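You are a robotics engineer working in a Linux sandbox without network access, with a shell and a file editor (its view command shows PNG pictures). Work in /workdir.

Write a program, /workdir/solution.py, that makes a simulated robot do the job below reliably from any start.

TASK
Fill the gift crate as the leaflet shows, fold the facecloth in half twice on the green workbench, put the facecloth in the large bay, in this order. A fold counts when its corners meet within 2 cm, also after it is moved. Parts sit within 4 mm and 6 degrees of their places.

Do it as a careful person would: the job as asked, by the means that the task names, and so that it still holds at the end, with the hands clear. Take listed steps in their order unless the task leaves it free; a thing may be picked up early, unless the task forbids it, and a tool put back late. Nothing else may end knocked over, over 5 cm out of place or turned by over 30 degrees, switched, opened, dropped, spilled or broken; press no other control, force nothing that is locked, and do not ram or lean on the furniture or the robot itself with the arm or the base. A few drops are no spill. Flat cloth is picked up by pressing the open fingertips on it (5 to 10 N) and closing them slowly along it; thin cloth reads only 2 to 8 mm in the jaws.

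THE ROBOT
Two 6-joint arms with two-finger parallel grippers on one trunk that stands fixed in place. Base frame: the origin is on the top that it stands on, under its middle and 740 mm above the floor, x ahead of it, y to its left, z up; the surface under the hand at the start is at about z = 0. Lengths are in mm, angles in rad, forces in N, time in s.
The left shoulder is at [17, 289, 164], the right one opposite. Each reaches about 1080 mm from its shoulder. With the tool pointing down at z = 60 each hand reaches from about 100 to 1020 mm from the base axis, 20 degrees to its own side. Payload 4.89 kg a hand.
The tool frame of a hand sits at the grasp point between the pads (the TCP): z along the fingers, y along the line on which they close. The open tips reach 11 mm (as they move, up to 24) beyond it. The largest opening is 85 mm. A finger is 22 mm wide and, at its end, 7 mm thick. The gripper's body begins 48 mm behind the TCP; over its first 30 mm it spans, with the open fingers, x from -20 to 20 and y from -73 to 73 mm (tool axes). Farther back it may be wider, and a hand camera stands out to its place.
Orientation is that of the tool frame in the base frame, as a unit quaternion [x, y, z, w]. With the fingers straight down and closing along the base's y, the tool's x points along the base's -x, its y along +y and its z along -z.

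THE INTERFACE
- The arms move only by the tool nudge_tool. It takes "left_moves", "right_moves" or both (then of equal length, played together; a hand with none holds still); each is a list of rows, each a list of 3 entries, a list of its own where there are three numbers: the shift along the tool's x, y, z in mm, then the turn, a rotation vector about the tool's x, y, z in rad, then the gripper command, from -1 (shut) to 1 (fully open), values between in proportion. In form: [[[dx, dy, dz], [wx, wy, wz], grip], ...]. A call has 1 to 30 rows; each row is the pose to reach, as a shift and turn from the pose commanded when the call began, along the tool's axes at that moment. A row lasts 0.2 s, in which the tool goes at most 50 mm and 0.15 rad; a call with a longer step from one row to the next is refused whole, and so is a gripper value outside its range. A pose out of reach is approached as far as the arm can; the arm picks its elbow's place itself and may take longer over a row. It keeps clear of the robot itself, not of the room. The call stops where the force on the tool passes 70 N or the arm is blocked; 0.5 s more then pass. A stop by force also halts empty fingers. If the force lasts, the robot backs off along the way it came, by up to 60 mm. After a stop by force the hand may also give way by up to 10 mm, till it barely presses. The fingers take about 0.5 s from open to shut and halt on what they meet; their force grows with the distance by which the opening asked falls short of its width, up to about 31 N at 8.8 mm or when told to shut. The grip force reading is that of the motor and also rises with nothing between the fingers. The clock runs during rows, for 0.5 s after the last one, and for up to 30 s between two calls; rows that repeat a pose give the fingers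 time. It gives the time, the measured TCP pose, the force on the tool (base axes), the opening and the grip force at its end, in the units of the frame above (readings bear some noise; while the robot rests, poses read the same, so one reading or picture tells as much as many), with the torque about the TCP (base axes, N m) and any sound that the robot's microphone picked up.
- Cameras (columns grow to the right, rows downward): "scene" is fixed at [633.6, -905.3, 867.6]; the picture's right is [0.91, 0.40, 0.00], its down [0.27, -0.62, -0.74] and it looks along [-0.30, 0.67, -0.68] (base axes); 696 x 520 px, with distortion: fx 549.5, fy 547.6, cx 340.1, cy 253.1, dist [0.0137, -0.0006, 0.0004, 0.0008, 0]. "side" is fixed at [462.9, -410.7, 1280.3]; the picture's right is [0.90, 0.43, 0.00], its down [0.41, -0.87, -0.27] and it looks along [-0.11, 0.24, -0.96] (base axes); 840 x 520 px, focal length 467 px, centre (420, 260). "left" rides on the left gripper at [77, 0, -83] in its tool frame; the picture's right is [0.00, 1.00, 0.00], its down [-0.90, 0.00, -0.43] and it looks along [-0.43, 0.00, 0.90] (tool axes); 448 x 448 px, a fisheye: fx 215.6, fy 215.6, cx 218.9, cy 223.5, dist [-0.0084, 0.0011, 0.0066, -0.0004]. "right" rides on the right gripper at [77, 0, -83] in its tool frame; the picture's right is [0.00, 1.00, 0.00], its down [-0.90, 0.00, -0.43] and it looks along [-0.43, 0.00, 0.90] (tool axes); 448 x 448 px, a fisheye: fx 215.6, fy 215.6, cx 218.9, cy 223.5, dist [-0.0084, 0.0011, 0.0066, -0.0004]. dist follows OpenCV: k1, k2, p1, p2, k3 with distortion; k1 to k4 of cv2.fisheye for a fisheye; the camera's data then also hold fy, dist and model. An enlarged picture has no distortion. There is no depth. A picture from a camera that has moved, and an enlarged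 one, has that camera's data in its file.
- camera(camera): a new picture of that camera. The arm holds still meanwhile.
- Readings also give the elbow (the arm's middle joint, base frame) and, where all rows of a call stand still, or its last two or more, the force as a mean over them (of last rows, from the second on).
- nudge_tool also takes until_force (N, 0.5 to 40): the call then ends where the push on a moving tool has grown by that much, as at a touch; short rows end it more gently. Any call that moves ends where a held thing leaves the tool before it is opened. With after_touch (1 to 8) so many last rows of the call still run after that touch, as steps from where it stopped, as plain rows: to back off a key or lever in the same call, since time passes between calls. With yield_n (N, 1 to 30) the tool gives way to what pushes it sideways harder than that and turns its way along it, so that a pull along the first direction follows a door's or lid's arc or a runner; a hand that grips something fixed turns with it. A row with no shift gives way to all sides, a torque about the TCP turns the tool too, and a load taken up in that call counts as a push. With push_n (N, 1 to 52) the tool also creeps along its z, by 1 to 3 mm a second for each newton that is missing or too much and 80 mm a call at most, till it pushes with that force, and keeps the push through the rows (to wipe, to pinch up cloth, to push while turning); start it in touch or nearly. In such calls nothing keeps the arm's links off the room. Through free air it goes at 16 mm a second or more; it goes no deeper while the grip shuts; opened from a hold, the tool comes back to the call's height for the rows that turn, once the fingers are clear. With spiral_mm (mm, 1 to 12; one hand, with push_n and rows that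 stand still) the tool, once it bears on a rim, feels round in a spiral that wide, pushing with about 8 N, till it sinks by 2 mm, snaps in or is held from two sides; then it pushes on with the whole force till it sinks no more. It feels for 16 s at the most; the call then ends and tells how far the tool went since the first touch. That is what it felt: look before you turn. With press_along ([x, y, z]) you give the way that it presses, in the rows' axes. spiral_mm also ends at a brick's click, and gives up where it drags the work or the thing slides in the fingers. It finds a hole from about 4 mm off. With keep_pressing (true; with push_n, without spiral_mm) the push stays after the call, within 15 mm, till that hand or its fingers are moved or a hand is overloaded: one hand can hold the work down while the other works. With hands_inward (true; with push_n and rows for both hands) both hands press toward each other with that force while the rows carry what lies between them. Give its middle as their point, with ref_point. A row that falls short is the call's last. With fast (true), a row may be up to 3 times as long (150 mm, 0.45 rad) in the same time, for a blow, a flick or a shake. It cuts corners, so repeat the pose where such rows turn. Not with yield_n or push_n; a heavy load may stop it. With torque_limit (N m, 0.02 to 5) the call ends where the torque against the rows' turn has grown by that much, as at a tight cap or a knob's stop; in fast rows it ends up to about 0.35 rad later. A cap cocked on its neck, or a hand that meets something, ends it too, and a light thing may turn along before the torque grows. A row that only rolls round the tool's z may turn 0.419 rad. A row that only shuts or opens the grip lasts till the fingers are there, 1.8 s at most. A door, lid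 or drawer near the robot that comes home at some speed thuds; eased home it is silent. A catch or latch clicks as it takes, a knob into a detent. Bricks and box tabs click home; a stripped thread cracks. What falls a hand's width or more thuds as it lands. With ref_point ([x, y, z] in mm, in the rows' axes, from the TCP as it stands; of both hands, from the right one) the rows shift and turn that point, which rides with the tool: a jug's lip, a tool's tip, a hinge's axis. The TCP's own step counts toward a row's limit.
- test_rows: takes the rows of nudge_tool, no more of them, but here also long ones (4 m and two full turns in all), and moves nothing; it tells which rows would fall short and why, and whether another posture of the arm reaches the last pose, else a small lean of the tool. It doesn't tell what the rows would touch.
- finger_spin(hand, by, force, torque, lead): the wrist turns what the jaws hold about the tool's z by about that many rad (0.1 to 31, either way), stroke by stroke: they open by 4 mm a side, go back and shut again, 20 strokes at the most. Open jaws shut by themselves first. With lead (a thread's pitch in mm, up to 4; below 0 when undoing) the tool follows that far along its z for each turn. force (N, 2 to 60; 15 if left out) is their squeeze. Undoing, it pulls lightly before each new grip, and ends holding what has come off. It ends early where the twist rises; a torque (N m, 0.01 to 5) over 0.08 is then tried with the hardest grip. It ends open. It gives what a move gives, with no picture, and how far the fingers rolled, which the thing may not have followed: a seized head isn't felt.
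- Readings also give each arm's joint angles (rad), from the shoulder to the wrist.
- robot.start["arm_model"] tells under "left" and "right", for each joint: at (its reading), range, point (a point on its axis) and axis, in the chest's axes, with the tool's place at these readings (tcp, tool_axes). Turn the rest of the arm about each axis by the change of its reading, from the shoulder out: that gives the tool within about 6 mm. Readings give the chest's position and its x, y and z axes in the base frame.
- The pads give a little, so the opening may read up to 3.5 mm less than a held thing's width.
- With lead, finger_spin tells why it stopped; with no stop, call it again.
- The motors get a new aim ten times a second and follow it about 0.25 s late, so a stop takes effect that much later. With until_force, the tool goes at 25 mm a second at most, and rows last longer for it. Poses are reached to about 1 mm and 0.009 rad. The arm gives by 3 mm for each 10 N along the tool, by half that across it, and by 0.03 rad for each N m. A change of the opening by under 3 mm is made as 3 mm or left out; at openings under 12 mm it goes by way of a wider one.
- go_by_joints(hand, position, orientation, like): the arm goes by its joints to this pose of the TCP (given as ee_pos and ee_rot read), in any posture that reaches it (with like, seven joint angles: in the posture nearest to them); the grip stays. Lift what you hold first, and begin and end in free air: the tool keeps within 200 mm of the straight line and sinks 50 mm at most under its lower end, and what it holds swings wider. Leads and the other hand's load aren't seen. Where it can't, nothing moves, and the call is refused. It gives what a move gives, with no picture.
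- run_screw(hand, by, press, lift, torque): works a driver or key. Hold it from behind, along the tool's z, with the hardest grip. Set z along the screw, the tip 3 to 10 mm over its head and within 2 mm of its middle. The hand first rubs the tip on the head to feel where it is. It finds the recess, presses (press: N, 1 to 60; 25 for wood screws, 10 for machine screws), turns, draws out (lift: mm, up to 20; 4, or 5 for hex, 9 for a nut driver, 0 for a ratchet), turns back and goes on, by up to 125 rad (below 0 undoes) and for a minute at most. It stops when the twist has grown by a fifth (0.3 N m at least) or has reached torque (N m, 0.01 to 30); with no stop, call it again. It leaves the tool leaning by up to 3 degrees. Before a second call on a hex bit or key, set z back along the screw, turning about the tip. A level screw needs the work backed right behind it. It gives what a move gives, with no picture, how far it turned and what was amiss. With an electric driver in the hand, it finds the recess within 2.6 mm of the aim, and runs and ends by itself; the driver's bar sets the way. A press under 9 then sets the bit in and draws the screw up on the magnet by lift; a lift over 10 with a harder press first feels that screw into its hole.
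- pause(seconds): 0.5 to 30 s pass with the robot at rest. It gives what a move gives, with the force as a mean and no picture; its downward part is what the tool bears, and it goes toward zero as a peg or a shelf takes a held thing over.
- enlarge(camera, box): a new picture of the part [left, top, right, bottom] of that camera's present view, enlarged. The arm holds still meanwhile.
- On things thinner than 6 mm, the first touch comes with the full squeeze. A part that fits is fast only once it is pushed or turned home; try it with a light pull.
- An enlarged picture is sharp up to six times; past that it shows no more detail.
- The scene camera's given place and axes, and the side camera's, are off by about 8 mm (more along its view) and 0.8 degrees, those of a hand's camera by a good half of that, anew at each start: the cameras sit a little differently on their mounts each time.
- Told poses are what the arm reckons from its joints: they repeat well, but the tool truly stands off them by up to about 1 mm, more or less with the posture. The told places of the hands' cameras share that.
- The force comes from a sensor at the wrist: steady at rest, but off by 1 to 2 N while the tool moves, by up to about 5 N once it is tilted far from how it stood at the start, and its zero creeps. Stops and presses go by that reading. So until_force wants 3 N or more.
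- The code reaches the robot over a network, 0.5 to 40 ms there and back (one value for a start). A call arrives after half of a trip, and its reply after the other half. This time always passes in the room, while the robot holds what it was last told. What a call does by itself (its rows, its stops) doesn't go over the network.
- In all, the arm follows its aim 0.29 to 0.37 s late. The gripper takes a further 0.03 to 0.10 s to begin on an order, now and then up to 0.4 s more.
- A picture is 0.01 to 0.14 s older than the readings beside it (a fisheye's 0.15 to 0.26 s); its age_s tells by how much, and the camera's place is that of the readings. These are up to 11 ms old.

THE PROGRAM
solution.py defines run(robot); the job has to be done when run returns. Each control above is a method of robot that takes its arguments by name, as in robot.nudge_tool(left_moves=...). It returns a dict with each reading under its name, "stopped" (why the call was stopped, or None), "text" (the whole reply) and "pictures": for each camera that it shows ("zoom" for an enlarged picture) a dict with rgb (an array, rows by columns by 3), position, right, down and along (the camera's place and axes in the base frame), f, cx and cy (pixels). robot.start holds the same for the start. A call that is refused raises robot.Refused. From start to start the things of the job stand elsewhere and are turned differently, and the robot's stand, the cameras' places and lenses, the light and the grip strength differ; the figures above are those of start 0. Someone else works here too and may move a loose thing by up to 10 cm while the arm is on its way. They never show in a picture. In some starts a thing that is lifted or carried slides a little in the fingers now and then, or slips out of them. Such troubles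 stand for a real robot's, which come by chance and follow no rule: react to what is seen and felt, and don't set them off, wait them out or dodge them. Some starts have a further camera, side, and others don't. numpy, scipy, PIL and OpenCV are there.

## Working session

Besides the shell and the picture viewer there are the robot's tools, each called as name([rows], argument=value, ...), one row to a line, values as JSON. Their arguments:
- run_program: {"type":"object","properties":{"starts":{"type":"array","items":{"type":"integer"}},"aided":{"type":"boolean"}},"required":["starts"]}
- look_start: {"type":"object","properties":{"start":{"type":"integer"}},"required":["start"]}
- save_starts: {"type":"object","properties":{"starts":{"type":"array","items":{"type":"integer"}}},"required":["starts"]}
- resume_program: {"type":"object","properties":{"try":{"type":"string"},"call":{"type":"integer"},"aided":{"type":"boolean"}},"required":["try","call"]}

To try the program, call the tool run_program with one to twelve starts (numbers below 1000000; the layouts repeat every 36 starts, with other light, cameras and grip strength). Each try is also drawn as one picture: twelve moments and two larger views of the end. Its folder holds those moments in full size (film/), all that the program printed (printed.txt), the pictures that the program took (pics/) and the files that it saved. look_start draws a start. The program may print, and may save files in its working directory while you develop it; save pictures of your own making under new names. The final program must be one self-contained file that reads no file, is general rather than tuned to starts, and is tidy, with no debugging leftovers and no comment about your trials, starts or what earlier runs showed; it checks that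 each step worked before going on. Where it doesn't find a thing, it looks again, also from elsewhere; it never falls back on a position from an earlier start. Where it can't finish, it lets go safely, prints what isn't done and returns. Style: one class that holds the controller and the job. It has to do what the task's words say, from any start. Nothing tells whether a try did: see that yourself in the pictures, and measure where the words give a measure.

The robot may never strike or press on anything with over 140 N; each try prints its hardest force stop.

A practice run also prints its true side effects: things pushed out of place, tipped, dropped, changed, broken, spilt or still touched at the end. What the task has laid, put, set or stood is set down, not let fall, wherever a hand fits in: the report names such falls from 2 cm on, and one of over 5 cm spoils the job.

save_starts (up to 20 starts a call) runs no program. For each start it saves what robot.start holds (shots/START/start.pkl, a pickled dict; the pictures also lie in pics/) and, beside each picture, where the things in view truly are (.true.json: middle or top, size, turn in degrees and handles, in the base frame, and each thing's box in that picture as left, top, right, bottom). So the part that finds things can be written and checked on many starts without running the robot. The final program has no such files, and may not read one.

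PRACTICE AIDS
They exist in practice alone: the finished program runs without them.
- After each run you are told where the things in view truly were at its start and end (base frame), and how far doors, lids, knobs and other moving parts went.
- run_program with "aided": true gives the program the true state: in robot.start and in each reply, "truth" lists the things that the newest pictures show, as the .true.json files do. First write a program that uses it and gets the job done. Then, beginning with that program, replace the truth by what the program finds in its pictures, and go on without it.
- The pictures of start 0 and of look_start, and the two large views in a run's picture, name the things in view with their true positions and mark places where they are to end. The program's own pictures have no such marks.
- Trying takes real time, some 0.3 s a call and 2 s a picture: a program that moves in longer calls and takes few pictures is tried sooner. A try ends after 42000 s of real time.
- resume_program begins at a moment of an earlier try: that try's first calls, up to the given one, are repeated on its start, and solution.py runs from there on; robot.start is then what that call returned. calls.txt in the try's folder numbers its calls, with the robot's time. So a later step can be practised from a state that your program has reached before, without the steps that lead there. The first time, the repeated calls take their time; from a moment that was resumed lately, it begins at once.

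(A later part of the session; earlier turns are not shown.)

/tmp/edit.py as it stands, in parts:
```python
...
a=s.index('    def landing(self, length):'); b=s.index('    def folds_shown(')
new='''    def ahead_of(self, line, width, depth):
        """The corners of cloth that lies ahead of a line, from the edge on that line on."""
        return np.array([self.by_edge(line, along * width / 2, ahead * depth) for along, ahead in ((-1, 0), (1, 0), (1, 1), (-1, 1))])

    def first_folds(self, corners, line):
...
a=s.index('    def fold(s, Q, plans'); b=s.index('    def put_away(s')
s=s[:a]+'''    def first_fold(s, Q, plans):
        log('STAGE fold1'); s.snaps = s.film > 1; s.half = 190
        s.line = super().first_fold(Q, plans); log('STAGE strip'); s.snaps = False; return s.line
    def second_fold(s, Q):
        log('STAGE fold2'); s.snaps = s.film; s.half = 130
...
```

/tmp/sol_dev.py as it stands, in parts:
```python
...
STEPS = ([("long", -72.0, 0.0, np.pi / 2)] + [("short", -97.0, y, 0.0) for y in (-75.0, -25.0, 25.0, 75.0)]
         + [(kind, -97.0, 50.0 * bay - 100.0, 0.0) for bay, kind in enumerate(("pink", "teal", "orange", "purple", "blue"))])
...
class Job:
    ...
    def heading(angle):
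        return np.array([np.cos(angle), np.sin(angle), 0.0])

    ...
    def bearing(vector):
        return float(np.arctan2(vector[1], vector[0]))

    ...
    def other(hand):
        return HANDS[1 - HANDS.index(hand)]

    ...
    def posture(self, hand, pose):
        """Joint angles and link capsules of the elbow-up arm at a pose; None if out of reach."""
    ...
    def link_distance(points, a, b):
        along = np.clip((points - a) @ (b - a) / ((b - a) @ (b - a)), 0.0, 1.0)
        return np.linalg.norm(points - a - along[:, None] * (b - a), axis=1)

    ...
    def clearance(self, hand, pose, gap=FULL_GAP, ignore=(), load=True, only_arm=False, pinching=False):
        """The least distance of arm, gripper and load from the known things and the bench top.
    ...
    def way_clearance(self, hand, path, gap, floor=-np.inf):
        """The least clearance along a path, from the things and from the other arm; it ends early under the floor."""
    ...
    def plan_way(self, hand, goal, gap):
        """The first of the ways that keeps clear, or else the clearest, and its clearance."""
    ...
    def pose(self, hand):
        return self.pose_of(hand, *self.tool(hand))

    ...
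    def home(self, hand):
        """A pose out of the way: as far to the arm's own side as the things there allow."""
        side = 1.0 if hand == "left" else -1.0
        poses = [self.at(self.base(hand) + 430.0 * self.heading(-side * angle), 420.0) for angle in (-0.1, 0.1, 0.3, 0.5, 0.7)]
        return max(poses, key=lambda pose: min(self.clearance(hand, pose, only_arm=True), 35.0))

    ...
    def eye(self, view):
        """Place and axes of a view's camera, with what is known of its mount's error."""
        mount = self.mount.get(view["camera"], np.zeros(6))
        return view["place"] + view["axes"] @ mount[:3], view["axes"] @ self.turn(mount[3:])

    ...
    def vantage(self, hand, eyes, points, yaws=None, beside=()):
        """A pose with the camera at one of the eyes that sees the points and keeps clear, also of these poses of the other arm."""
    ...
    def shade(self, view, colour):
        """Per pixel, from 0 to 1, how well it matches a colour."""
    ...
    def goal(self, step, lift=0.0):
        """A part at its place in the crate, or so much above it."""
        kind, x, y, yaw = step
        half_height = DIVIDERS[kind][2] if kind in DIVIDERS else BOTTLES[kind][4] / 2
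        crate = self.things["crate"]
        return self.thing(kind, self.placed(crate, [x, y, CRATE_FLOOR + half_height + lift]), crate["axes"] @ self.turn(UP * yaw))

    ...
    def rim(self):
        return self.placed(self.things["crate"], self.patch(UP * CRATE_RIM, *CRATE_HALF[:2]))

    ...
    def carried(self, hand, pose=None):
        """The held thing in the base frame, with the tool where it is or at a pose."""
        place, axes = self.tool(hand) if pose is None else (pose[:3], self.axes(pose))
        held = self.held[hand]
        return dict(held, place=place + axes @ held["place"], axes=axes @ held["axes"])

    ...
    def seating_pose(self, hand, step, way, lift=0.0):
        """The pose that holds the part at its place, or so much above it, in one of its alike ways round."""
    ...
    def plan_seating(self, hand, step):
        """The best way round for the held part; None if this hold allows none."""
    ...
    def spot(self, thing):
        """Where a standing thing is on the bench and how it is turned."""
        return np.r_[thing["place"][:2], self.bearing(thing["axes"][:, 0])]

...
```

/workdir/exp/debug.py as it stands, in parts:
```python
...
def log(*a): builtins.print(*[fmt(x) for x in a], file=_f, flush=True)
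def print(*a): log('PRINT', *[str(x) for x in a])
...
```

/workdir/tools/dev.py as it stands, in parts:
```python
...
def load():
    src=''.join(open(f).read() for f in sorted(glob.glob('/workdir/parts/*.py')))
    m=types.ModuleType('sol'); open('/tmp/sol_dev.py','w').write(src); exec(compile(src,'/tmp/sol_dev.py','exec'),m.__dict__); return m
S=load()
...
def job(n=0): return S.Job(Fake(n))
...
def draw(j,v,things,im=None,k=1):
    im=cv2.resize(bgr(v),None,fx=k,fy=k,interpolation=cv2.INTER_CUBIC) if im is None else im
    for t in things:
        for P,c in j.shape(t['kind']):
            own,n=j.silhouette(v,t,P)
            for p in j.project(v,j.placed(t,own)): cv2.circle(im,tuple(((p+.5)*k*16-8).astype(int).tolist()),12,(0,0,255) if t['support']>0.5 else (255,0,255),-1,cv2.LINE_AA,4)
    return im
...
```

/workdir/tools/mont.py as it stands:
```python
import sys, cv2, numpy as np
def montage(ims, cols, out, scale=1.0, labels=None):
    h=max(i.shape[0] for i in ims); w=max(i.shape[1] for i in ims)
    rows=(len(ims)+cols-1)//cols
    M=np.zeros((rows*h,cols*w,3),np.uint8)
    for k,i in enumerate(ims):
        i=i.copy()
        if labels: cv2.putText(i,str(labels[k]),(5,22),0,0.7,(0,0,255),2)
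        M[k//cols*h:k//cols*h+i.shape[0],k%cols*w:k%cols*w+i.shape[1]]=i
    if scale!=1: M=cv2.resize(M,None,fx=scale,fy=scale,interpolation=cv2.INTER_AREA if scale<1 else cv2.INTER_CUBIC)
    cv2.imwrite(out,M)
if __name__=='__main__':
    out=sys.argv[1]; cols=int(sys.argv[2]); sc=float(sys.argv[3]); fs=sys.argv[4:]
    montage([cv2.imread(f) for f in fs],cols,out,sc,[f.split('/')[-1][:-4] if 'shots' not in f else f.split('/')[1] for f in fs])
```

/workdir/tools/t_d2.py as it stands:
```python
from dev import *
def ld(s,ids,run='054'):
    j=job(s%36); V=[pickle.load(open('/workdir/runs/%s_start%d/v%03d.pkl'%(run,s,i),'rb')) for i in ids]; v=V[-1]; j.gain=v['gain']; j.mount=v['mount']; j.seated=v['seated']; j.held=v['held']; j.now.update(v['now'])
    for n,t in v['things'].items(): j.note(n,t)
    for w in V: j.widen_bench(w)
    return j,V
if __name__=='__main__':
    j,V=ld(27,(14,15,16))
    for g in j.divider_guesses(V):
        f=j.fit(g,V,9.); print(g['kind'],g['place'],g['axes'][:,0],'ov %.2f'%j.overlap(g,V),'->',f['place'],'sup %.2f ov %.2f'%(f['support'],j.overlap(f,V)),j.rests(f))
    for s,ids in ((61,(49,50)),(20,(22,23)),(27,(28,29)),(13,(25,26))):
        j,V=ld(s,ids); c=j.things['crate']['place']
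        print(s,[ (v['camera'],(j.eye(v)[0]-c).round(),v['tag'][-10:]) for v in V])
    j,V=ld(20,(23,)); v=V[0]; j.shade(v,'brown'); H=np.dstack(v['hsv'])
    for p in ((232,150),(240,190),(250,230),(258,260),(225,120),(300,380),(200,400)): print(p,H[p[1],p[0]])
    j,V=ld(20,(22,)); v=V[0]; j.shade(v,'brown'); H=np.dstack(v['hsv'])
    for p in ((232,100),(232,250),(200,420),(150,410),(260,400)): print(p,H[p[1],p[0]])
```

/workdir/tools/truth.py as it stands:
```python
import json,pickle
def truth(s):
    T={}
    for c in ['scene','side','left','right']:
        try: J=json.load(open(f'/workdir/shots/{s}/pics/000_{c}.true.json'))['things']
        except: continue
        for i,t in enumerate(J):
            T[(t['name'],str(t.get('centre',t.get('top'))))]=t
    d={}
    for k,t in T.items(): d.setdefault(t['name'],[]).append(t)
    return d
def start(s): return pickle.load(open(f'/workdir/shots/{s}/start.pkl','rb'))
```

```bash
cd /workdir; cat tools/dev.py | head -40; cat > tools/t_car.py <<'E'
import re,glob,sys,numpy as np
for f in sorted(glob.glob('/workdir/runs/05[34]_start*/log.txt')):
    for l in open(f):
        m=re.search(r'carried v(\d+) (\w+)@(\[.*?\]) .*? sup([\d.]+) moved (\[.*?\]) gap ([\d.]+) TRUE (\[.*?\])',l)
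        if not m: continue
        p,mv,t=[np.array(eval(m.group(i))) for i in (3,5,7)]
        if np.linalg.norm(p-t)>5 or np.linalg.norm(mv)>6 or float(m.group(4))<.5:
            print(f.split('/')[3],m.group(1),m.group(2),m.group(4),'mv',mv.round().tolist(),'err',(p-t).round().tolist())
E
python3 tools/t_car.py
```

```text
import sys,pickle,glob,types,numpy as np,cv2
sys.path.insert(0,'/workdir/tools')
from truth import *
from mont import montage
np.set_printoptions(precision=2,suppress=True,linewidth=170)
def load():
    src=''.join(open(f).read() for f in sorted(glob.glob('/workdir/parts/*.py')))
    m=types.ModuleType('sol'); open('/tmp/sol_dev.py','w').write(src); exec(compile(src,'/tmp/sol_dev.py','exec'),m.__dict__); return m
S=load()
class Fake:
    def __init__(s,n): s.start=start(n)
def job(n=0): return S.Job(Fake(n))
def views(run): return [pickle.load(open(f,'rb')) for f in sorted(glob.glob(run+'/v*.pkl'))]
def bgr(v): return np.ascontiguousarray(v['rgb'][:,:,::-1])
def tr(v,name):
    T=v['truth']['things'] if isinstance(v['truth'],dict) else v['truth']
    return [t for t in T if t['name']==name]
def tthing(j,t):
    n=t['name']; a=np.radians(t['yaw']); c=np.array(t['centre'],float); Rz=lambda a:j.turn([0,0,a])
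    if 'crate' in n: return j.thing('crate',c*[1,1,0],Rz(a-np.pi/2))
    if 'leaflet' in n: return j.thing('leaflet',c*[1,1,0],Rz(a-np.pi/2))
    if 'divider' in n: return j.thing(n.split()[0],c,Rz(a)@j.turn([np.radians(t['tilt']) if t['tilt']>30 else 0,0,0]))
    return j.thing(n.split()[0],c,np.eye(3))
def draw(j,v,things,im=None,k=1):
    im=cv2.resize(bgr(v),None,fx=k,fy=k,interpolation=cv2.INTER_CUBIC) if im is None else im
    for t in things:
        for P,c in j.shape(t['kind']):
            own,n=j.silhouette(v,t,P)
            for p in j.project(v,j.placed(t,own)): cv2.circle(im,tuple(((p+.5)*k*16-8).astype(int).tolist()),12,(0,0,255) if t['support']>0.5 else (255,0,255),-1,cv2.LINE_AA,4)
    return im
def calibrated(s,run):
    j=job(s); V=views(run); T=pickle.load(open(run+'/truth.pkl','rb')); out={}
    for h in ('left','right'):
        j.balance(j.as_view(start(s)['pictures'][h],h))
        W=[v for v in V if v['camera']==h and v['tag']=='crate']
        if W: out[h]=j.fit(tthing(j,[t for t in T if 'crate' in t['name']][0]),W,14,S.SLACK_LEVEL,h)
    return j,V,T,out
053_start1 36 short 0.49 mv [3.0, 0.0, 0.0] err [-1.0, 0.0, -0.0]
053_start1 50 short 0.46 mv [1.0, -0.0, 2.0] err [0.0, -0.0, 1.0]
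053_start1 54 short 0.46 mv [-1.0, 0.0, 1.0] err [-0.0, 0.0, 2.0]
053_start1 64 short 0.43 mv [2.0, -0.0, 1.0] err [-0.0, -0.0, 0.0]
053_start1 78 short 0.37 mv [2.0, -0.0, 1.0] err [-1.0, -0.0, 1.0]
053_start1 82 short 0.49 mv [0.0, 0.0, 0.0] err [-1.0, -0.0, 1.0]
053_start17 38 long 0.46 mv [-0.0, -15.0, -14.0] err [0.0, -14.0, 2.0]
053_start17 42 long 0.84 mv [1.0, 15.0, -1.0] err [0.0, 1.0, 1.0]
053_start23 80 short 0.46 mv [3.0, -1.0, 0.0] err [-0.0, -1.0, 1.0]
053_start23 108 pink 0.55 mv [0.0, -1.0, 9.0] err [1.0, -2.0, 1.0]
053_start33 85 short 0.63 mv [0.0, 1.0, -8.0] err [-0.0, 1.0, -2.0]
053_start35 22 long 0.47 mv [-0.0, -6.0, -1.0] err [-0.0, -4.0, -4.0]
053_start35 26 long 0.50 mv [0.0, 5.0, 6.0] err [0.0, 0.0, 2.0]
053_start35 34 long 0.35 mv [1.0, -40.0, -23.0] err [1.0, -39.0, -21.0]
053_start35 38 long 0.44 mv [-1.0, 20.0, -20.0] err [1.0, -23.0, -27.0]
053_start35 42 long 0.36 mv [0.0, -1.0, 1.0] err [0.0, -31.0, -19.0]
053_start35 46 long 0.55 mv [-1.0, 27.0, 19.0] err [-0.0, -3.0, -2.0]
053_start35 50 long 0.49 mv [1.0, 2.0, 4.0] err [0.0, 0.0, 1.0]
053_start35 54 long 0.49 mv [-0.0, 0.0, 1.0] err [0.0, 0.0, 1.0]
053_start35 78 short 0.48 mv [2.0, -1.0, -1.0] err [0.0, -1.0, -2.0]
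053_start35 92 short 0.49 mv [0.0, -1.0, -2.0] err [0.0, -2.0, -2.0]
053_start35 106 short 0.48 mv [1.0, -1.0, 1.0] err [0.0, -1.0, 0.0]
053_start35 138 orange 0.55 mv [2.0, -4.0, 5.0] err [2.0, -4.0, 5.0]
053_start6 35 long 0.61 mv [2.0, 1.0, 7.0] err [2.0, 1.0, -1.0]
053_start6 67 short 0.48 mv [1.0, 0.0, 3.0] err [-1.0, -1.0, 2.0]
053_start6 71 short 0.44 mv [-0.0, 0.0, -1.0] err [-1.0, -1.0, 2.0]
053_start6 81 short 0.46 mv [1.0, -1.0, -2.0] err [0.0, -0.0, -2.0]
053_start6 99 short 0.45 mv [1.0, -1.0, 2.0] err [1.0, -1.0, -2.0]
053_start6 123 teal 0.46 mv [2.0, 1.0, -0.0] err [2.0, 2.0, -1.0]
053_start7 22 long 0.74 mv [-0.0, -1.0, -6.0] err [-1.0, -1.0, 1.0]
053_start7 36 short 0.53 mv [3.0, 0.0, -15.0] err [-2.0, 0.0, 1.0]
053_start7 122 teal 0.59 mv [0.0, -5.0, -4.0] err [0.0, -4.0, -2.0]
053_start7 126 teal 0.46 mv [1.0, -1.0, 2.0] err [0.0, -1.0, -1.0]
054_start10 22 long 0.67 mv [-1.0, 1.0, 8.0] err [-1.0, 1.0, 0.0]
054_start10 36 short 0.48 mv [5.0, 0.0, 4.0] err [0.0, -0.0, -0.0]
054_start10 40 short 0.46 mv [1.0, 0.0, 0.0] err [1.0, -0.0, 0.0]
054_start10 64 short 0.41 mv [3.0, 0.0, 1.0] err [3.0, -0.0, 1.0]
054_start10 78 short 0.47 mv [1.0, -0.0, -1.0] err [2.0, -1.0, -1.0]
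054_start13 21 long 0.68 mv [0.0, 4.0, 3.0] err [1.0, 4.0, 3.0]
054_start13 53 short 0.49 mv [0.0, 0.0, -2.0] err [1.0, -0.0, -0.0]
054_start13 85 short 0.44 mv [-0.0, -0.0, -1.0] err [-1.0, -0.0, -2.0]
054_start14 23 long 0.49 mv [-0.0, -1.0, -3.0] err [-0.0, 1.0, -3.0]
054_start14 73 short 0.46 mv [2.0, 2.0, -2.0] err [1.0, 1.0, -2.0]
054_start14 87 short 0.41 mv [1.0, 1.0, 2.0] err [0.0, 2.0, -2.0]
054_start17 128 teal 0.41 mv [-3.0, 3.0, 2.0] err [-2.0, 0.0, 1.0]
054_start17 142 orange 0.46 mv [1.0, -0.0, -3.0] err [-0.0, 1.0, -0.0]
054_start2 44 long 0.37 mv [-2.0, -9.0, 1.0] err [-2.0, -9.0, 2.0]
054_start2 48 long 0.52 mv [2.0, 9.0, -1.0] err [0.0, -1.0, 1.0]
054_start2 52 long 0.49 mv [0.0, 1.0, -5.0] err [0.0, -1.0, -5.0]
054_start2 60 long 0.35 mv [-2.0, -6.0, 5.0] err [-2.0, -6.0, 0.0]
054_start2 64 long 0.47 mv [0.0, 1.0, -2.0] err [-1.0, -4.0, -2.0]
054_start2 68 long 0.47 mv [1.0, 4.0, 3.0] err [0.0, -1.0, 1.0]
054_start2 72 long 0.47 mv [-0.0, 0.0, -0.0] err [-0.0, -1.0, 1.0]
054_start2 110 short 0.43 mv [2.0, -1.0, -3.0] err [0.0, -1.0, -0.0]
054_start2 124 short 0.33 mv [1.0, -1.0, -1.0] err [-1.0, -0.0, -1.0]
054_start20 23 long 0.39 mv [0.0, -42.0, -26.0] err [-0.0, -42.0, -34.0]
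054_start20 27 long 0.43 mv [0.0, -54.0, 33.0] err [0.0, -105.0, 14.0]
054_start20 35 long 0.34 mv [0.0, 9.0, -9.0] err [2.0, -93.0, -35.0]
054_start20 56 long 0.34 mv [-0.0, -53.0, -34.0] err [0.0, -51.0, -34.0]
054_start21 86 short 0.52 mv [3.0, 3.0, -9.0] err [2.0, 3.0, -2.0]
054_start21 179 pink 0.61 mv [-2.0, 2.0, 7.0] err [-2.0, 2.0, 0.0]
054_start21 189 teal 0.59 mv [-2.0, 3.0, -6.0] err [-2.0, 1.0, -1.0]
054_start24 67 short 0.51 mv [-4.0, 2.0, 8.0] err [-0.0, 1.0, 0.0]
054_start24 81 short 0.41 mv [1.0, 2.0, 4.0] err [-0.0, 2.0, 1.0]
054_start24 85 short 0.42 mv [-1.0, -0.0, 0.0] err [-1.0, 2.0, 0.0]
054_start27 43 short 0.67 mv [-4.0, 1.0, 6.0] err [-2.0, 1.0, 1.0]
054_start30 21 long 0.54 mv [-1.0, 3.0, 6.0] err [-1.0, 5.0, 1.0]
054_start30 25 long 0.65 mv [-0.0, -5.0, -4.0] err [-0.0, -1.0, -2.0]
054_start30 73 short 0.46 mv [3.0, 1.0, -9.0] err [1.0, 2.0, -0.0]
054_start30 90 short 0.37 mv [4.0, 2.0, 1.0] err [2.0, 1.0, -0.0]
054_start37 35 long 0.43 mv [-6.0, 6.0, 2.0] err [-4.0, 4.0, 1.0]
054_start37 43 long 0.47 mv [1.0, -17.0, -1.0] err [0.0, -13.0, -0.0]
054_start37 47 long 0.65 mv [-1.0, 16.0, -0.0] err [-2.0, 3.0, -0.0]
054_start37 51 long 0.50 mv [1.0, -18.0, 0.0] err [0.0, -16.0, 0.0]
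054_start37 55 long 0.64 mv [-1.0, 16.0, 1.0] err [-1.0, 2.0, -0.0]
054_start37 76 short 0.40 mv [-3.0, 1.0, 1.0] err [-1.0, 1.0, -1.0]
054_start37 80 short 0.47 mv [0.0, 0.0, -0.0] err [-1.0, 2.0, -1.0]
054_start37 90 short 0.48 mv [-0.0, 2.0, -1.0] err [0.0, 1.0, -0.0]
054_start37 94 short 0.49 mv [1.0, 0.0, 1.0] err [0.0, 2.0, 1.0]
054_start37 104 short 0.40 mv [-1.0, 1.0, -1.0] err [-0.0, 2.0, -0.0]
054_start37 118 short 0.35 mv [15.0, -1.0, -13.0] err [14.0, -1.0, -3.0]
054_start37 122 short 0.46 mv [-15.0, 2.0, 2.0] err [-1.0, 2.0, -3.0]
054_start37 126 short 0.33 mv [0.0, 0.0, 0.0] err [-1.0, 2.0, -3.0]
054_start37 146 teal 0.46 mv [-1.0, 2.0, 0.0] err [-2.0, 1.0, 0.0]
054_start37 158 orange 0.79 mv [-3.0, 0.0, -6.0] err [-3.0, -2.0, -1.0]
054_start61 50 long 0.44 mv [0.0, 2.0, 4.0] err [0.0, 2.0, 3.0]
054_start61 54 long 0.49 mv [0.0, -2.0, -4.0] err [0.0, 0.0, 0.0]
054_start61 58 long 0.46 mv [0.0, 2.0, 3.0] err [1.0, 2.0, 3.0]
054_start61 62 long 0.45 mv [-0.0, 0.0, 0.0] err [1.0, 2.0, 2.0]
054_start61 66 long 0.31 mv [1.0, -38.0, -22.0] err [2.0, -36.0, -19.0]
```

```bash
cd /workdir/tools; cat > t_d3.py <<'E'
from t_d2 import *
ims=[]
for s,ids,run in ((20,(22,23),'054'),(37,(42,43),'054'),(35,(33,34),'053'),(17,(37,38),'053')):
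    j,V=ld(s,ids,run); h=V[0]['camera']; t=j.carried(h); t['support']=1
    for v in V:
        im=draw(j,v,[t]); sh=j.shade(v,'brown'); 
        ims.append(cv2.resize(im,(330,330))); ims.append(cv2.resize(np.dstack([sh*255]*3).astype(np.uint8),(330,330)))
cv2.imwrite('../view/a.png',np.vstack([np.hstack(ims[i:i+4]) for i in range(0,len(ims),4)]))
E
rm -f ../view/a.png; python3 t_d3.py
```

```text
(no output)
```

View /workdir/view/a.png

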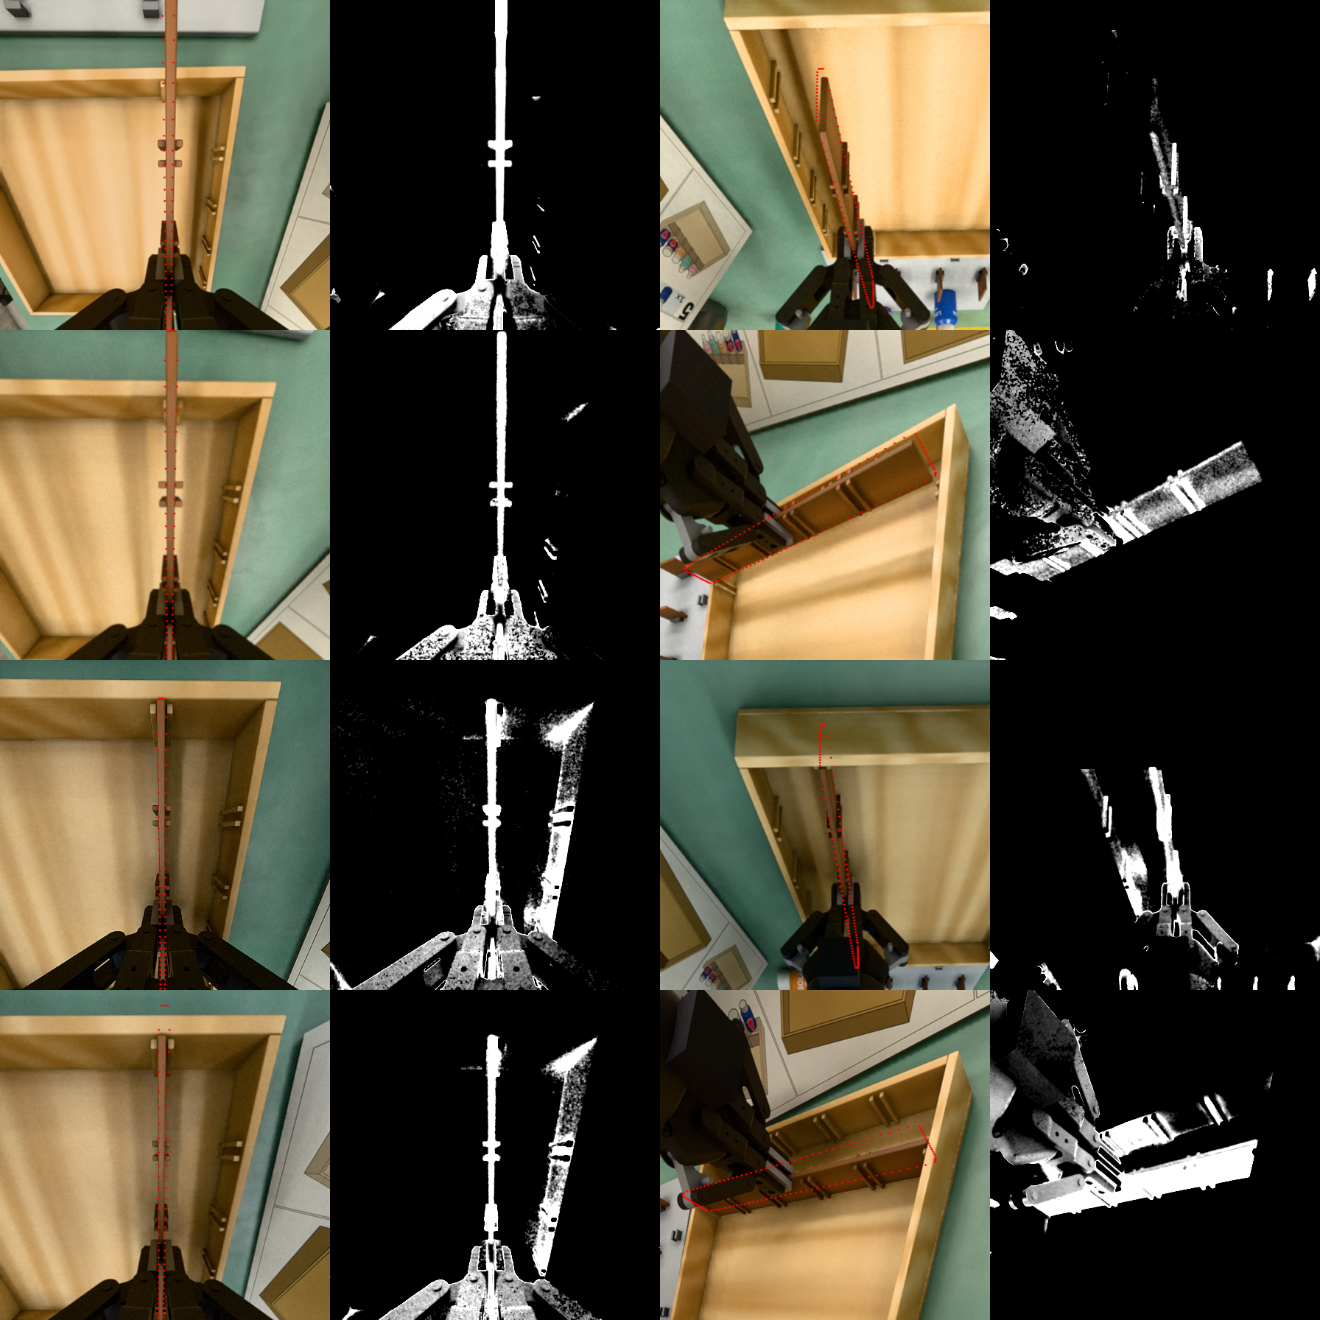

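```bash
cd /workdir/tools; cat > t_d4.py <<'E'
from t_d2 import *
import itertools
for s,ids,run in ((20,(22,23),'054'),(35,(33,34),'053'),(61,(49,50),'054'),(14,(22,23),'054'),(2,(43,44),'054')):
    j,V=ld(s,ids,run); h=V[0]['camera']; step=S.STEPS[0]; j.gap[h]=0.0
    way=j.plan_seating(h,step); place=j.goal(step,30.)['place']; w=j.other(h); side=1 if w=='left' else -1
    beside=[j.seating_pose(h,step,way,l) for l in (0,70,150)]
    e=j.eye(V[1])[0]-place
    print(s,h,'leaf',j.spot(j.things['leaflet']),'crate',j.things['crate']['place'],'used ang %.2f'%j.bearing(e),e.round())
    for d,hh in ((290,220),(290,290),(220,220),(220,300),(290,380),(200,380)):
        r=[]
        for a in (0.2,0.4,0.65,0.9,1.15,2.0,2.25,2.5):
            p=j.vantage(w,[place+d*j.heading(side*a)+S.UP*hh],np.r_[j.rim(),[place+S.UP*60.]*6],beside=beside)
            r.append('--' if p is None else '%2d'%min(j.clearance(w,p),99))
        print('  ',d,hh,r)
E
python3 t_d4.py
```

```text
20 right leaf [179.6   33.87   0.03] crate [506.51 -54.2   -0.25] used ang 1.44 [ 39. 284. 222.]
   290 220 ['--', '--', '--', '--', ' 5', '41', '29', '28']
   290 290 ['--', '--', '--', ' 7', '22', '72', '74', '77']
   220 220 ['--', '--', ' 6', ' 9', '26', '52', '56', '33']
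   220 300 ['--', ' 8', '23', '34', '28', '99', '62', '37']
   290 380 ['--', '--', '--', '13', '29', '82', '99', '66']
   200 380 [' 9', '17', '27', '35', '29', '64', '99', '87']
35 right leaf [206.9   32.96   0.02] crate [540.61  -6.05  -0.13] used ang 1.44 [ 36. 278. 219.]
   290 220 ['--', '--', '--', ' 9', '16', '50', '46', '37']
   290 290 ['--', '--', '--', '18', '32', '63', '82', '41']
   220 220 ['--', '--', '13', '21', '27', '42', '42', '--']
   220 300 [' 5', '20', '25', '33', '31', '53', '70', '43']
   290 380 ['--', '--', '--', '23', '39', '75', '99', '99']
   200 380 ['22', '29', '39', '47', '30', '69', '85', '99']
61 right leaf [179.51  21.21  -0.02] crate [511.18 -44.     0.18] used ang 1.46 [ 32. 285. 226.]
   290 220 ['--', '--', '--', '11', '17', '53', '36', '32']
   290 290 ['--', '--', '--', '19', '33', '75', '77', '38']
   220 220 ['--', '--', '18', '21', '27', '60', '54', '33']
   220 300 ['--', '20', '25', '33', '31', '99', '67', '39']
   290 380 ['--', '--', ' 6', '24', '40', '86', '99', '77']
   200 380 ['18', '29', '39', '46', '40', '70', '99', '97']
14 right leaf [184.65  33.    -0.04] crate [509.52 -40.1   -0.44] used ang 1.43 [ 40. 292. 227.]
   290 220 ['--', '--', '--', '11', '19', '45', '33', '23']
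   290 290 ['--', '--', '--', '21', '36', '81', '69', '72']
   220 220 ['--', '--', '22', '23', '24', '65', '44', '30']
   220 300 [' 9', '24', '28', '36', '35', '79', '61', '99']
   290 380 ['--', '--', ' 5', '28', '34', '92', '99', '77']
   200 380 ['23', '32', '42', '33', '33', '76', '99', '97']
2 right leaf [189.53  25.86  -0.17] crate [514.72 -30.03  -0.05] used ang 1.14 [120. 264. 217.]
   290 220 ['--', '--', '11', '34', '41', '70', '45', ' 8']
   290 290 ['--', '--', '21', '44', '51', '85', '61', '64']
   220 220 ['15', '27', '38', '28', '47', '84', '36', '29']
   220 300 ['34', '41', '37', '40', '59', '94', '51', '99']
   290 380 ['--', ' 5', '25', '35', '57', '98', '99', '99']
   200 380 ['28', '39', '33', '51', '58', '91', '99', '87']
```

```bash
cd /workdir; cat tools/rp.py | head -50; python3 tools/rp.py 054 | cut -c1-260
```

```text
# rp.py run : cloth stages with measures and truth; offsets are (along near->far, out beyond the hem)
import sys,re,json,glob,itertools,numpy as np
for run in sorted(glob.glob('/workdir/runs/%s*'%sys.argv[1]),key=lambda r:int(r.split('start')[1].split('_')[0])):
    if len(sys.argv)>2 and run.split('start')[1] not in sys.argv[2:]: continue
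    o=[run.split('start')[1]+':']; idx=None; L=open(run+'/log.txt').read().split('\n'); st=False
    for l in L:
        if l.startswith('STAGE'): o.append(l.split()[1][0].upper()+l.split()[1][-1]); st=True
        if l.startswith('RECT'): o.append(l.split()[-1][1:])
        if l.startswith('PRINT') and st and 'done' not in l: o.append('!'+l[20:50])
        if not l.startswith('REPORT'): continue
        r=json.loads(l[7:])
        if r['kind']=='ends' or not r['own']: continue
        K=np.array(r['own'],float); d=r['data']
        if r['kind']=='strip':
            lo,up=np.array(d[0]),np.array(d[1]); al=(lo[1]-lo[0])[:2]; al/=np.linalg.norm(al); out=np.array([al[1],-al[0]])
            f=lambda v:'(%d,%d)'%(round(v[:2]@al),round(v[:2]@out))
            A,D=min(((a,b) for a in range(4) for b in ((a+1)%4,(a-1)%4)),key=lambda p:np.linalg.norm((K[list(p)]-lo)[:,:2],axis=1).sum()+3*K[list(p),2].sum())
            B=[k for k in ((A+1)%4,(A-1)%4) if k!=D][0]; C=6-A-B-D; idx=[A,B,C,D]
            o.append('\n    strip %s true %s%s seen %s%s apart %d stray %d |'%('/'.join('%d'%x for x in r['P'].values()),f(K[B]-K[A]),f(K[C]-K[D]),f(up[0]-lo[0]),f(up[1]-lo[1]),d[2],d[3]))
        elif idx:
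            if r['kind']=='bay': a=r['yaw']; al=np.array([np.sin(a),-np.cos(a)]); out=np.array([al[1],-al[0]])
            o.append('%s %s MAX %d seen %d |'%(r['kind'],''.join(f(K[k]-K[idx[0]]) for k in idx[1:]),max(np.hypot(*(p-q)[:2]) for p,q in itertools.combinations(K,2)),d[1]))
    if st: print(*o)
2: .28 Sd .8 F1 .49 
    strip 16/32 true (-1,-4)(-22,2) seen (-4,1)(-21,3) apart 4 stray 4 | F2 .25 packet (-2,-3)(-8,1)(-9,-5) MAX 10 seen 13 | Ay .24 bay (-2,-5)(-8,3)(-8,-2) MAX 9 seen 63 | .26 Tg .38 Z1 Pl .68 F1 !the hands cannot take the face .68 Sd .8 F1 .49 
    strip 12/38 true (-6,-12)(-16,-5) seen (-8,0)(-14,-6) apart 7 stray 12 | Z0 Pl .87 F1 !the facecloth does not lie as  .38 Sd !the arms were stopped: stopped .19 Tg .22 Z1 Pl !the fingers do not hold the fa .31 Z0 Pl .79 Sd .81 F1
10: .31 Sd .81 F1 .49 
    strip 16/32 true (-4,-4)(-20,2) seen (-4,-3)(-16,3) apart 5 stray 5 | F2 .25 packet (-4,-2)(-12,-1)(-9,-7) MAX 12 seen 12 | Rn .35 Z0 Pl .36 Sd .36 Z1 Pl !the fingers do not hold the fa .4 Z0 Pl !the fingers do not hold the fa !no clear way for the right a
13: .3 Sd .78 F1 .5 
    strip 12/38 true (-7,-7)(-20,6) seen (-6,-9)(-27,13) apart 15 stray 7 | Z0 Pl .99 F1 .49 
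    strip 16/32 true (1,-1)(-14,-4) seen (1,1)(-16,-6) apart 6 stray 8 | F2 .25 packet (0,0)(-15,-8)(2,-5) MAX 17 seen 20 | Ay .25 bay (5,4)(-9,-5)(10,5) MAX 22 seen 22 |
14: .29 Sd .76 F1 .5 
    strip 12/38 true (-7,-10)(-14,2) seen (-7,-10)(-20,13) apart 13 stray 12 | Z0 Pl .89 F1 .42 
    strip 16/32 true (-8,-49)(-14,-47) seen (-5,-8)(-18,0) apart 9 stray 2 | Z1 Pl !the hands cannot take the face .42 Z0 Pl .38 Z1 Pl !the fingers do not hold the fa .38 Z0 Pl .7 F1 !the hands cannot take the face .71 Sd .79 F1 .5 
    strip 12/38 true (-6,-8)(-16,0) seen (-7,-9)(-15,-2) apart 11 stray 5 | F2 .26 packet (-6,-5)(-17,-7)(-12,-7) MAX 18 seen 22 | Ay .25 bay (1,-2)(-10,0)(-8,0) MAX 11 seen 3 |
17: .3 Sd .76 F1 .49 
    strip 12/38 true (-5,-7)(-12,1) seen (-4,-7)(-11,1) apart 8 stray 3 | Z1 Pl .99 F1 .49 
    strip 16/32 true (-3,-3)(-21,-4) seen (-3,1)(-18,-8) apart 7 stray 5 | F2 .26 packet (-2,-2)(-15,-6)(-12,-3) MAX 15 seen 24 | Ay .25 bay (-1,2)(-13,0)(-14,5) MAX 14 seen 1 |
20: .28 Sd .67 F1 .5 
    strip 16/32 true (4,-20)(-26,-2) seen (-1,-1)(-25,0) apart 5 stray 3 | F2 .26 packet (4,-20)(-7,0)(-13,1) MAX 27 seen 15 | Rn .37 Z0 Pl .46 Sd .79 F1 .49 
    strip 16/36 true (-4,-8)(-18,-11) seen (-5,-2)(-17,-11) apart 10 stray 7 | F2 .26 packet (-4,-8)(-6,4)(9,8) MAX 21 seen 15 | Ay .24 !the facecloth does not lie as  .26 Tg .28 Z1 Pl .79 F1 .48 
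    strip 12/38 true (-7,-9)(-16,0) seen (-6,-7)(-10,-5) apart 10 stray 8 | F2 .26 packet (-7,-6)(-18,-10)(-11,-8) MAX 20 seen 24 | Ay .25 bay (-4,-3)(-15,-3)(-6,-1) MAX 15 seen 4 |
21: .29 Sd .74 F1 .49 
    strip 16/32 true (4,-11)(-18,0) seen (-1,-12)(-20,-1) apart 12 stray 3 | F2 .25 packet (3,-10)(-13,-4)(-13,-8) MAX 16 seen 16 | Rn .5 Z0 Pl .91 F1 !the facecloth does not lie as  .5 Z1 Pl !the arms were stopped: stopped .5 Tg .37 Z0 Pl .83 F1 .5 
    strip 12/38 true (-5,-7)(-17,-4) seen (-6,-10)(-14,-5) apart 11 stray 4 | F2 .26 packet (-6,-7)(-16,-8)(10,-7) MAX 25 seen 25 | Ay .25 bay (-1,-5)(-14,-5)(0,-3) MAX 14 seen 15 |
24: .29 Sd .69 F1 .49 
    strip 16/36 true (-13,-6)(-18,6) seen (-11,-4)(-10,13) apart 16 stray 9 | F2 .25 packet (-12,-5)(-20,-1)(0,-6) MAX 20 seen 18 | Rn .34 Z0 Pl .38 Sd .42 Z1 Pl .65 F1 .49 
    strip 12/38 true (-10,-8)(-20,-1) seen (-9,-6)(-17,-4) apart 10 stray 5 | F2 .25 packet (-9,-6)(-16,-3)(-12,-5) MAX 16 seen 23 | Ay .25 !the facecloth does not lie as  .26 Tg .28 Z0 Pl !the fingers do not hold the fa .3 Z1 Pl !the fingers do not hold the f
27: .28 Sd .74 Sd .77 F1 .49 
    strip 16/32 true (-1,0)(-24,-3) seen (1,-2)(-21,-3) apart 3 stray 3 | Z0 Pl .89 Sd .84 F1 .49 
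    strip 16/36 true (-7,-5)(-19,1) seen (-7,-6)(-20,1) apart 9 stray 4 | F2 .26 packet (-8,-4)(-19,-3)(-17,-6) MAX 19 seen 20 | Ay .24 bay (10,-2)(-2,-1)(-3,-2) MAX 12 seen 3 |
30: .3 Sd .72 F1 .49 
    strip 16/36 true (-3,-7)(-16,3) seen (-2,-9)(-19,0) apart 8 stray 6 | Z1 Pl .93 F1 .52 
    strip 12/38 true (-16,53)(-15,19) seen (-12,17)(-19,24) apart 24 stray 6 | Z0 Pl .97 F1 .49 
    strip 16/32 true (-3,-2)(-14,2) seen (-5,2)(-15,2) apart 5 stray 6 | F2 .25 packet (-3,-1)(-16,-2)(-9,-8) MAX 16 seen 22 | Ay ! ! .25 bay (2,2)(-12,1)(-4,-2) MAX 14 seen 8 |
37: .3 Sd .75 F1 .48 
    strip 16/36 true (-9,-3)(-18,3) seen (-7,-2)(-14,5) apart 6 stray 5 | F2 .25 packet (-9,-3)(-15,3)(-14,-5) MAX 15 seen 18 | Ay !no clear way for the left arm .25 Ay .25 bay (-15,-5)(-17,4)(-14,1) MAX 17 seen 5 |
```

```bash
cd /workdir/runs/054_start10; ls state* | tail -3; grep -n "blocked\|STOP" log.txt | tail -5 | cut -c1-260; grep -n "STAGE peel" log.txt; tail -75 log.txt | head -42 | cut -c1-250 | uniq | head -30; grep -n "upper arm" calls.txt printed.txt | head -3 | cut -c1-300
```

```text
state507.pkl
state521.pkl
state534.pkl
325: STOP 511  the force on the tool changed by as much as was a [361.5, 529.3, 31.1, 0.21, -0.08, -1.07] [-0.2, 0.4, 2.7]
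326: STOP 512  the force on the tool changed by as much as was a [457.0, 350.9, 28.3, 0.08, -0.15, 2.26] [0.2, -1.4, 1.7]
335: STOP 526  the force on the tool changed by as much as was a [345.6, 545.6, 34.9, 0.04, -0.06, -0.29] [-0.2, 0.7, 2.0]
336: STOP 527  the force on the tool changed by as much as was a [466.7, 384.9, 31.7, 0.06, -0.07, 2.33] [0.0, -1.3, -0.5]
337: STOP 528  the arm was blocked (upper arm on something outsi [345.5, 545.4, 35.8, 0.05, -0.06, -0.29] [-0.4, 0.6, 1.1] [466.1, 386.1, 53.8, 0.06, -0.08, 2.33] [0.2, -0.9, -0.6]
299:STAGE peel 476
323:STAGE peel 507
333:STAGE peel 521
  lead 484 [389.1, 211.1, 111.7, -0.08, -0.01, 0.09] [0.0, 0.1, 0.0] 6.1 [585.3, 228.8, 109.5, -0.08, -0.0, 3.23] [0.2, -1.1, -0.9] 4.3
  lead 485 [441.6, 412.9, 304.7, -0.01, 0.0, -1.57] [-0.1, 0.2, -0.4] 6.1 [439.2, 215.7, 306.0, 0.0, -0.0, 1.57] [0.1, -0.9, -0.3] 2.9
  lead 487 [357.6, 506.5, 49.5, -0.0, -0.0, -1.57] [-0.1, -0.1, 0.1] 6.1 [357.5, 215.8, 49.0, 0.0, -0.0, 1.57] [0.0, -0.7, 0.0] 2.9
  lead 489 [336.4, 505.1, 134.2, 0.01, -0.0, -1.57] [0.0, 0.3, -0.6] 49.9 [335.8, 214.4, 134.4, 0.0, -0.0, 1.57] [-0.1, -0.6, -0.4] 49.9
CLOTH see v160 call 492 t 888.2 [[341,200,11],[312,373,10],[349,539,3],[306,363,3]] 0.39 57.0
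RECT [[352.0, 535.0], [332.0, 220.0], [422.0, 218.0], [439.0, 496.0]] [315.28, 89.3, 278.91, 94.85] 0.64 0.36
STAGE spread 492
  lead 495 [392.2, 485.8, 53.2, 0.0, 0.0, -1.4] [0.1, -0.1, 0.1] 49.9 [392.9, 254.9, 53.7, -0.0, -0.0, 1.4] [0.2, -1.3, 0.2] 49.6
 STOP 496  the force on the tool changed by as much as was a [392.3, 485.0, 28.4, 0.0, 0.0, -1.39] [0.4, 0.0, 1.7]
 STOP 497  the force on the tool changed by as much as was a [393.0, 255.3, 30.2, -0.0, -0.01, 1.4] [0.8, -1.3, 2.7]
 shut [392.8, 485.3, 31.0, 0.0, -0.01, -1.39] 9.9 [-1.1, -0.3, 8.1] [393.5, 255.2, 32.5, 0.01, -0.0, 1.4] 9.6 [0.7, -1.5, 8.3]
  lead 499 [391.6, 484.4, 111.0, 0.01, 0.01, -1.39] [0.0, 0.2, -0.7] 9.6 [392.9, 254.7, 110.0, -0.01, 0.0, 1.4] [-0.3, -0.5, -0.4] 8.1
  lead 500 [440.7, 446.6, 306.1, 0.0, -0.0, -1.56] [-0.1, -0.3, -0.5] 9.3 [440.5, 214.2, 306.0, 0.0, 0.0, 1.57] [-0.1, -0.9, -0.3] 7.5
 STOP 501  the force on the tool changed by as much as was a [441.0, 501.8, 306.1, -0.0, 0.0, -1.57] [0.1, -3.6, -0.5]
  lead 502 [357.1, 494.8, 48.8, -0.0, -0.0, -1.57] [0.2, -2.6, -0.1] 8.7 [356.8, 212.4, 49.5, -0.01, -0.0, 1.57] [0.0, 2.4, 0.4] 7.2
  lead 504 [336.7, 493.8, 134.2, 0.01, 0.0, -1.57] [0.1, -0.1, -0.3] 49.9 [337.5, 215.0, 133.7, 0.0, -0.0, 1.57] [0.2, -1.0, -0.3] 50.5
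CLOTH see v161 call 507 t 933.5 [[336,151,12],[394,372,3],[354,562,6],[480,343,7]] 0.37 43.0
RECT [[339.0, 537.0], [336.0, 151.0], [386.0, 199.0], [380.0, 542.0]] [385.7, 69.08, 342.95, 41.52] 0.49 0.36
STAGE Z1 507
STAGE peel 507
  lead 510 [361.8, 529.3, 53.2, 0.22, -0.08, -1.07] [-0.2, 0.5, 0.2] 49.9 [456.8, 351.1, 53.1, 0.08, -0.15, 2.26] [0.2, -1.6, -0.3] 50.5
 STOP 511  the force on the tool changed by as much as was a [361.5, 529.3, 31.1, 0.21, -0.08, -1.07] [-0.2, 0.4, 2.7]
 STOP 512  the force on the tool changed by as much as was a [457.0, 350.9, 28.3, 0.08, -0.15, 2.26] [0.2, -1.4, 1.7]
  jaws 513 [340.1, 518.5, 29.7, 0.21, -0.08, -1.07] [1.2, 0.4, 8.0] 5.2 [438.7, 336.4, 26.2, 0.09, -0.15, 2.26] [2.5, -0.8, 7.1] 0.0
  lead 514 [359.1, 531.0, 111.1, 0.09, -0.15, -1.09] [-0.2, 0.2, -0.8] 5.2 [456.8, 350.8, 108.8, 0.07, -0.15, 2.25] [0.3, -1.2, -0.3] 0.0
PRINT Trying again: the fingers do not hold the facecloth
CLOTH see v162 call 521 t 971.1 [[328,180,13],[401,397,3],[322,562,3],[489,374,7]] 0.41 53.0
RECT [[324.0, 559.0], [325.0, 177.0], [394.0, 237.0], [391.0, 541.0]] [381.89, 91.5, 303.85, 69.26] 0.53 0.4
STAGE Z0 521
STAGE peel 521
```

```bash
cd /workdir/runs/054_start10; sed -n 333,345p log.txt | cut -c1-330; grep -n "^5[23][0-9]" calls.txt | sed -n 5,12p | cut -c1-250; cd ../../tools; cat > t_d5.py <<'E'
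from dev import *
j=job(10); st=pickle.load(open('/workdir/runs/054_start10/state521.pkl','rb')); j.__dict__.update({k:v for k,v in st.items() if k in j.__dict__})
print(j.spot(j.things['leaflet']), j.things['crate']['place'], j.lane)
for z in (31.7,53.8,150):
  p=np.array([466.1,386.1,z,.06,-.08,2.33]); po=j.posture('right',p); print(z,po['joints'], j.clearance('right',p,42,pinching=True))
  for k,(a,b,r) in enumerate(po['links'][:4]):
    print('  ',k,a,b,r,{n:round(j.link_distance(c,a,b).min()-r,1) for n,c in j.obstacles.items() if n in('mast','leaflet')})
st=pickle.load(open('/workdir/runs/054_start10/state534.pkl','rb')); j.__dict__.update({k:v for k,v in st.items() if k in j.__dict__})
for h in S.HANDS: print(h,j.pose(h),j.now[h+'_joint angles'],j.now[h+'_elbow'],j.clearance(h,j.pose(h)),j.way_clearance(h,[j.pose(h)]*2,50.),j.plan_way(h,j.home(h),50.)[0])
E
python3 t_d5.py
```

```text
STAGE peel 521
  lead 525 [344.1, 545.1, 54.0, 0.05, -0.06, -0.29] [-0.2, 0.2, 0.1] 49.9 [467.6, 384.6, 58.5, 0.05, -0.07, 2.33] [-0.1, -1.0, -0.2] 49.9
 STOP 526  the force on the tool changed by as much as was a [345.6, 545.6, 34.9, 0.04, -0.06, -0.29] [-0.2, 0.7, 2.0]
 STOP 527  the force on the tool changed by as much as was a [466.7, 384.9, 31.7, 0.06, -0.07, 2.33] [0.0, -1.3, -0.5]
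 STOP 528  the arm was blocked (upper arm on something outsi [345.5, 545.4, 35.8, 0.05, -0.06, -0.29] [-0.4, 0.6, 1.1] [466.1, 386.1, 53.8, 0.06, -0.08, 2.33] [0.2, -0.9, -0.6]
 shut [345.6, 545.0, 36.1, 0.05, -0.06, -0.29] 9.9 [-0.5, -0.3, 1.2] [466.6, 386.3, 56.6, 0.07, -0.08, 2.33] 0.0 [0.1, -1.3, -0.5]
  jaws 529 [345.6, 545.0, 36.1, 0.05, -0.06, -0.29] [-0.5, -0.3, 1.2] 9.9 [466.6, 386.3, 56.6, 0.07, -0.08, 2.33] [0.1, -1.3, -0.5] 0.0
  lead 530 [343.8, 545.9, 113.6, 0.04, -0.07, -0.29] [-0.3, 0.1, -0.6] 9.6 [467.2, 382.0, 110.7, 0.15, 0.04, 2.34] [0.2, -0.8, -0.1] 0.0
PRINT Trying again: the fingers do not hold the facecloth
PRINT Trying again: no clear way for the right arm
PRINT Trying again: no clear way for the right arm
PRINT Trying again: no clear way for the right arm
PRINT Trying again: no clear way for the right arm
524:524 957.0 s nudge_tool
525:525 958.4 s nudge_tool
526:526 960.2 s nudge_tool
527:527 961.6 s nudge_tool
528:528 963.0 s nudge_tool
529:529 968.0 s nudge_tool
530:530 971.1 s nudge_tool
531:531 971.1 s enlarge
[ 236.4  -128.92    0.  ] [567.23  -4.18   1.17] [440.   190.82   0.  ]
31.7 [ 0.96  1.14  0.    0.62  1.86  1.6  -1.37] 14.479739691795501
   0 [ -53.34 -341.27  164.  ] [167.39 -23.54 339.95] 59.0 {'mast': np.float64(56.7), 'leaflet': np.float64(14.5)}
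   1 [ -69.76 -329.85  164.  ] [  60. -420.  164.] 62.0 {'mast': np.float64(240.0), 'leaflet': np.float64(120.9)}
   2 [160.   -18.41 339.95] [258.55 -86.88 339.95] 57.0 {'mast': np.float64(69.9), 'leaflet': np.float64(18.0)}
   3 [274.97 -98.29 339.95] [494.28 217.39 263.01] 41.0 {'mast': np.float64(216.5), 'leaflet': np.float64(71.3)}
53.8 [ 0.96  1.13  0.    0.6   1.82  1.6  -1.37] 19.814143660363527
   0 [ -53.34 -341.27  164.  ] [165.76 -25.89 346.1 ] 59.0 {'mast': np.float64(56.2), 'leaflet': np.float64(19.8)}
   1 [ -69.76 -329.85  164.  ] [  60. -420.  164.] 62.0 {'mast': np.float64(240.0), 'leaflet': np.float64(120.9)}
   2 [158.37 -20.75 346.1 ] [256.92 -89.22 346.1 ] 57.0 {'mast': np.float64(67.9), 'leaflet': np.float64(24.2)}
   3 [ 273.35 -100.63  346.1 ] [494.28 217.39 285.11] 41.0 {'mast': np.float64(215.3), 'leaflet': np.float64(74.3)}Traceback (most recent call last):
  File "/workdir/tools/t_d5.py", line 5, in <module>
    p=np.array([466.1,386.1,z,.06,-.08,2.33]); po=j.posture('right',p); print(z,po['joints'], j.clearance('right',p,42,pinching=True))
                                                                                ~~^^^^^^^^^^
TypeError: 'NoneType' object is not subscriptable
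```

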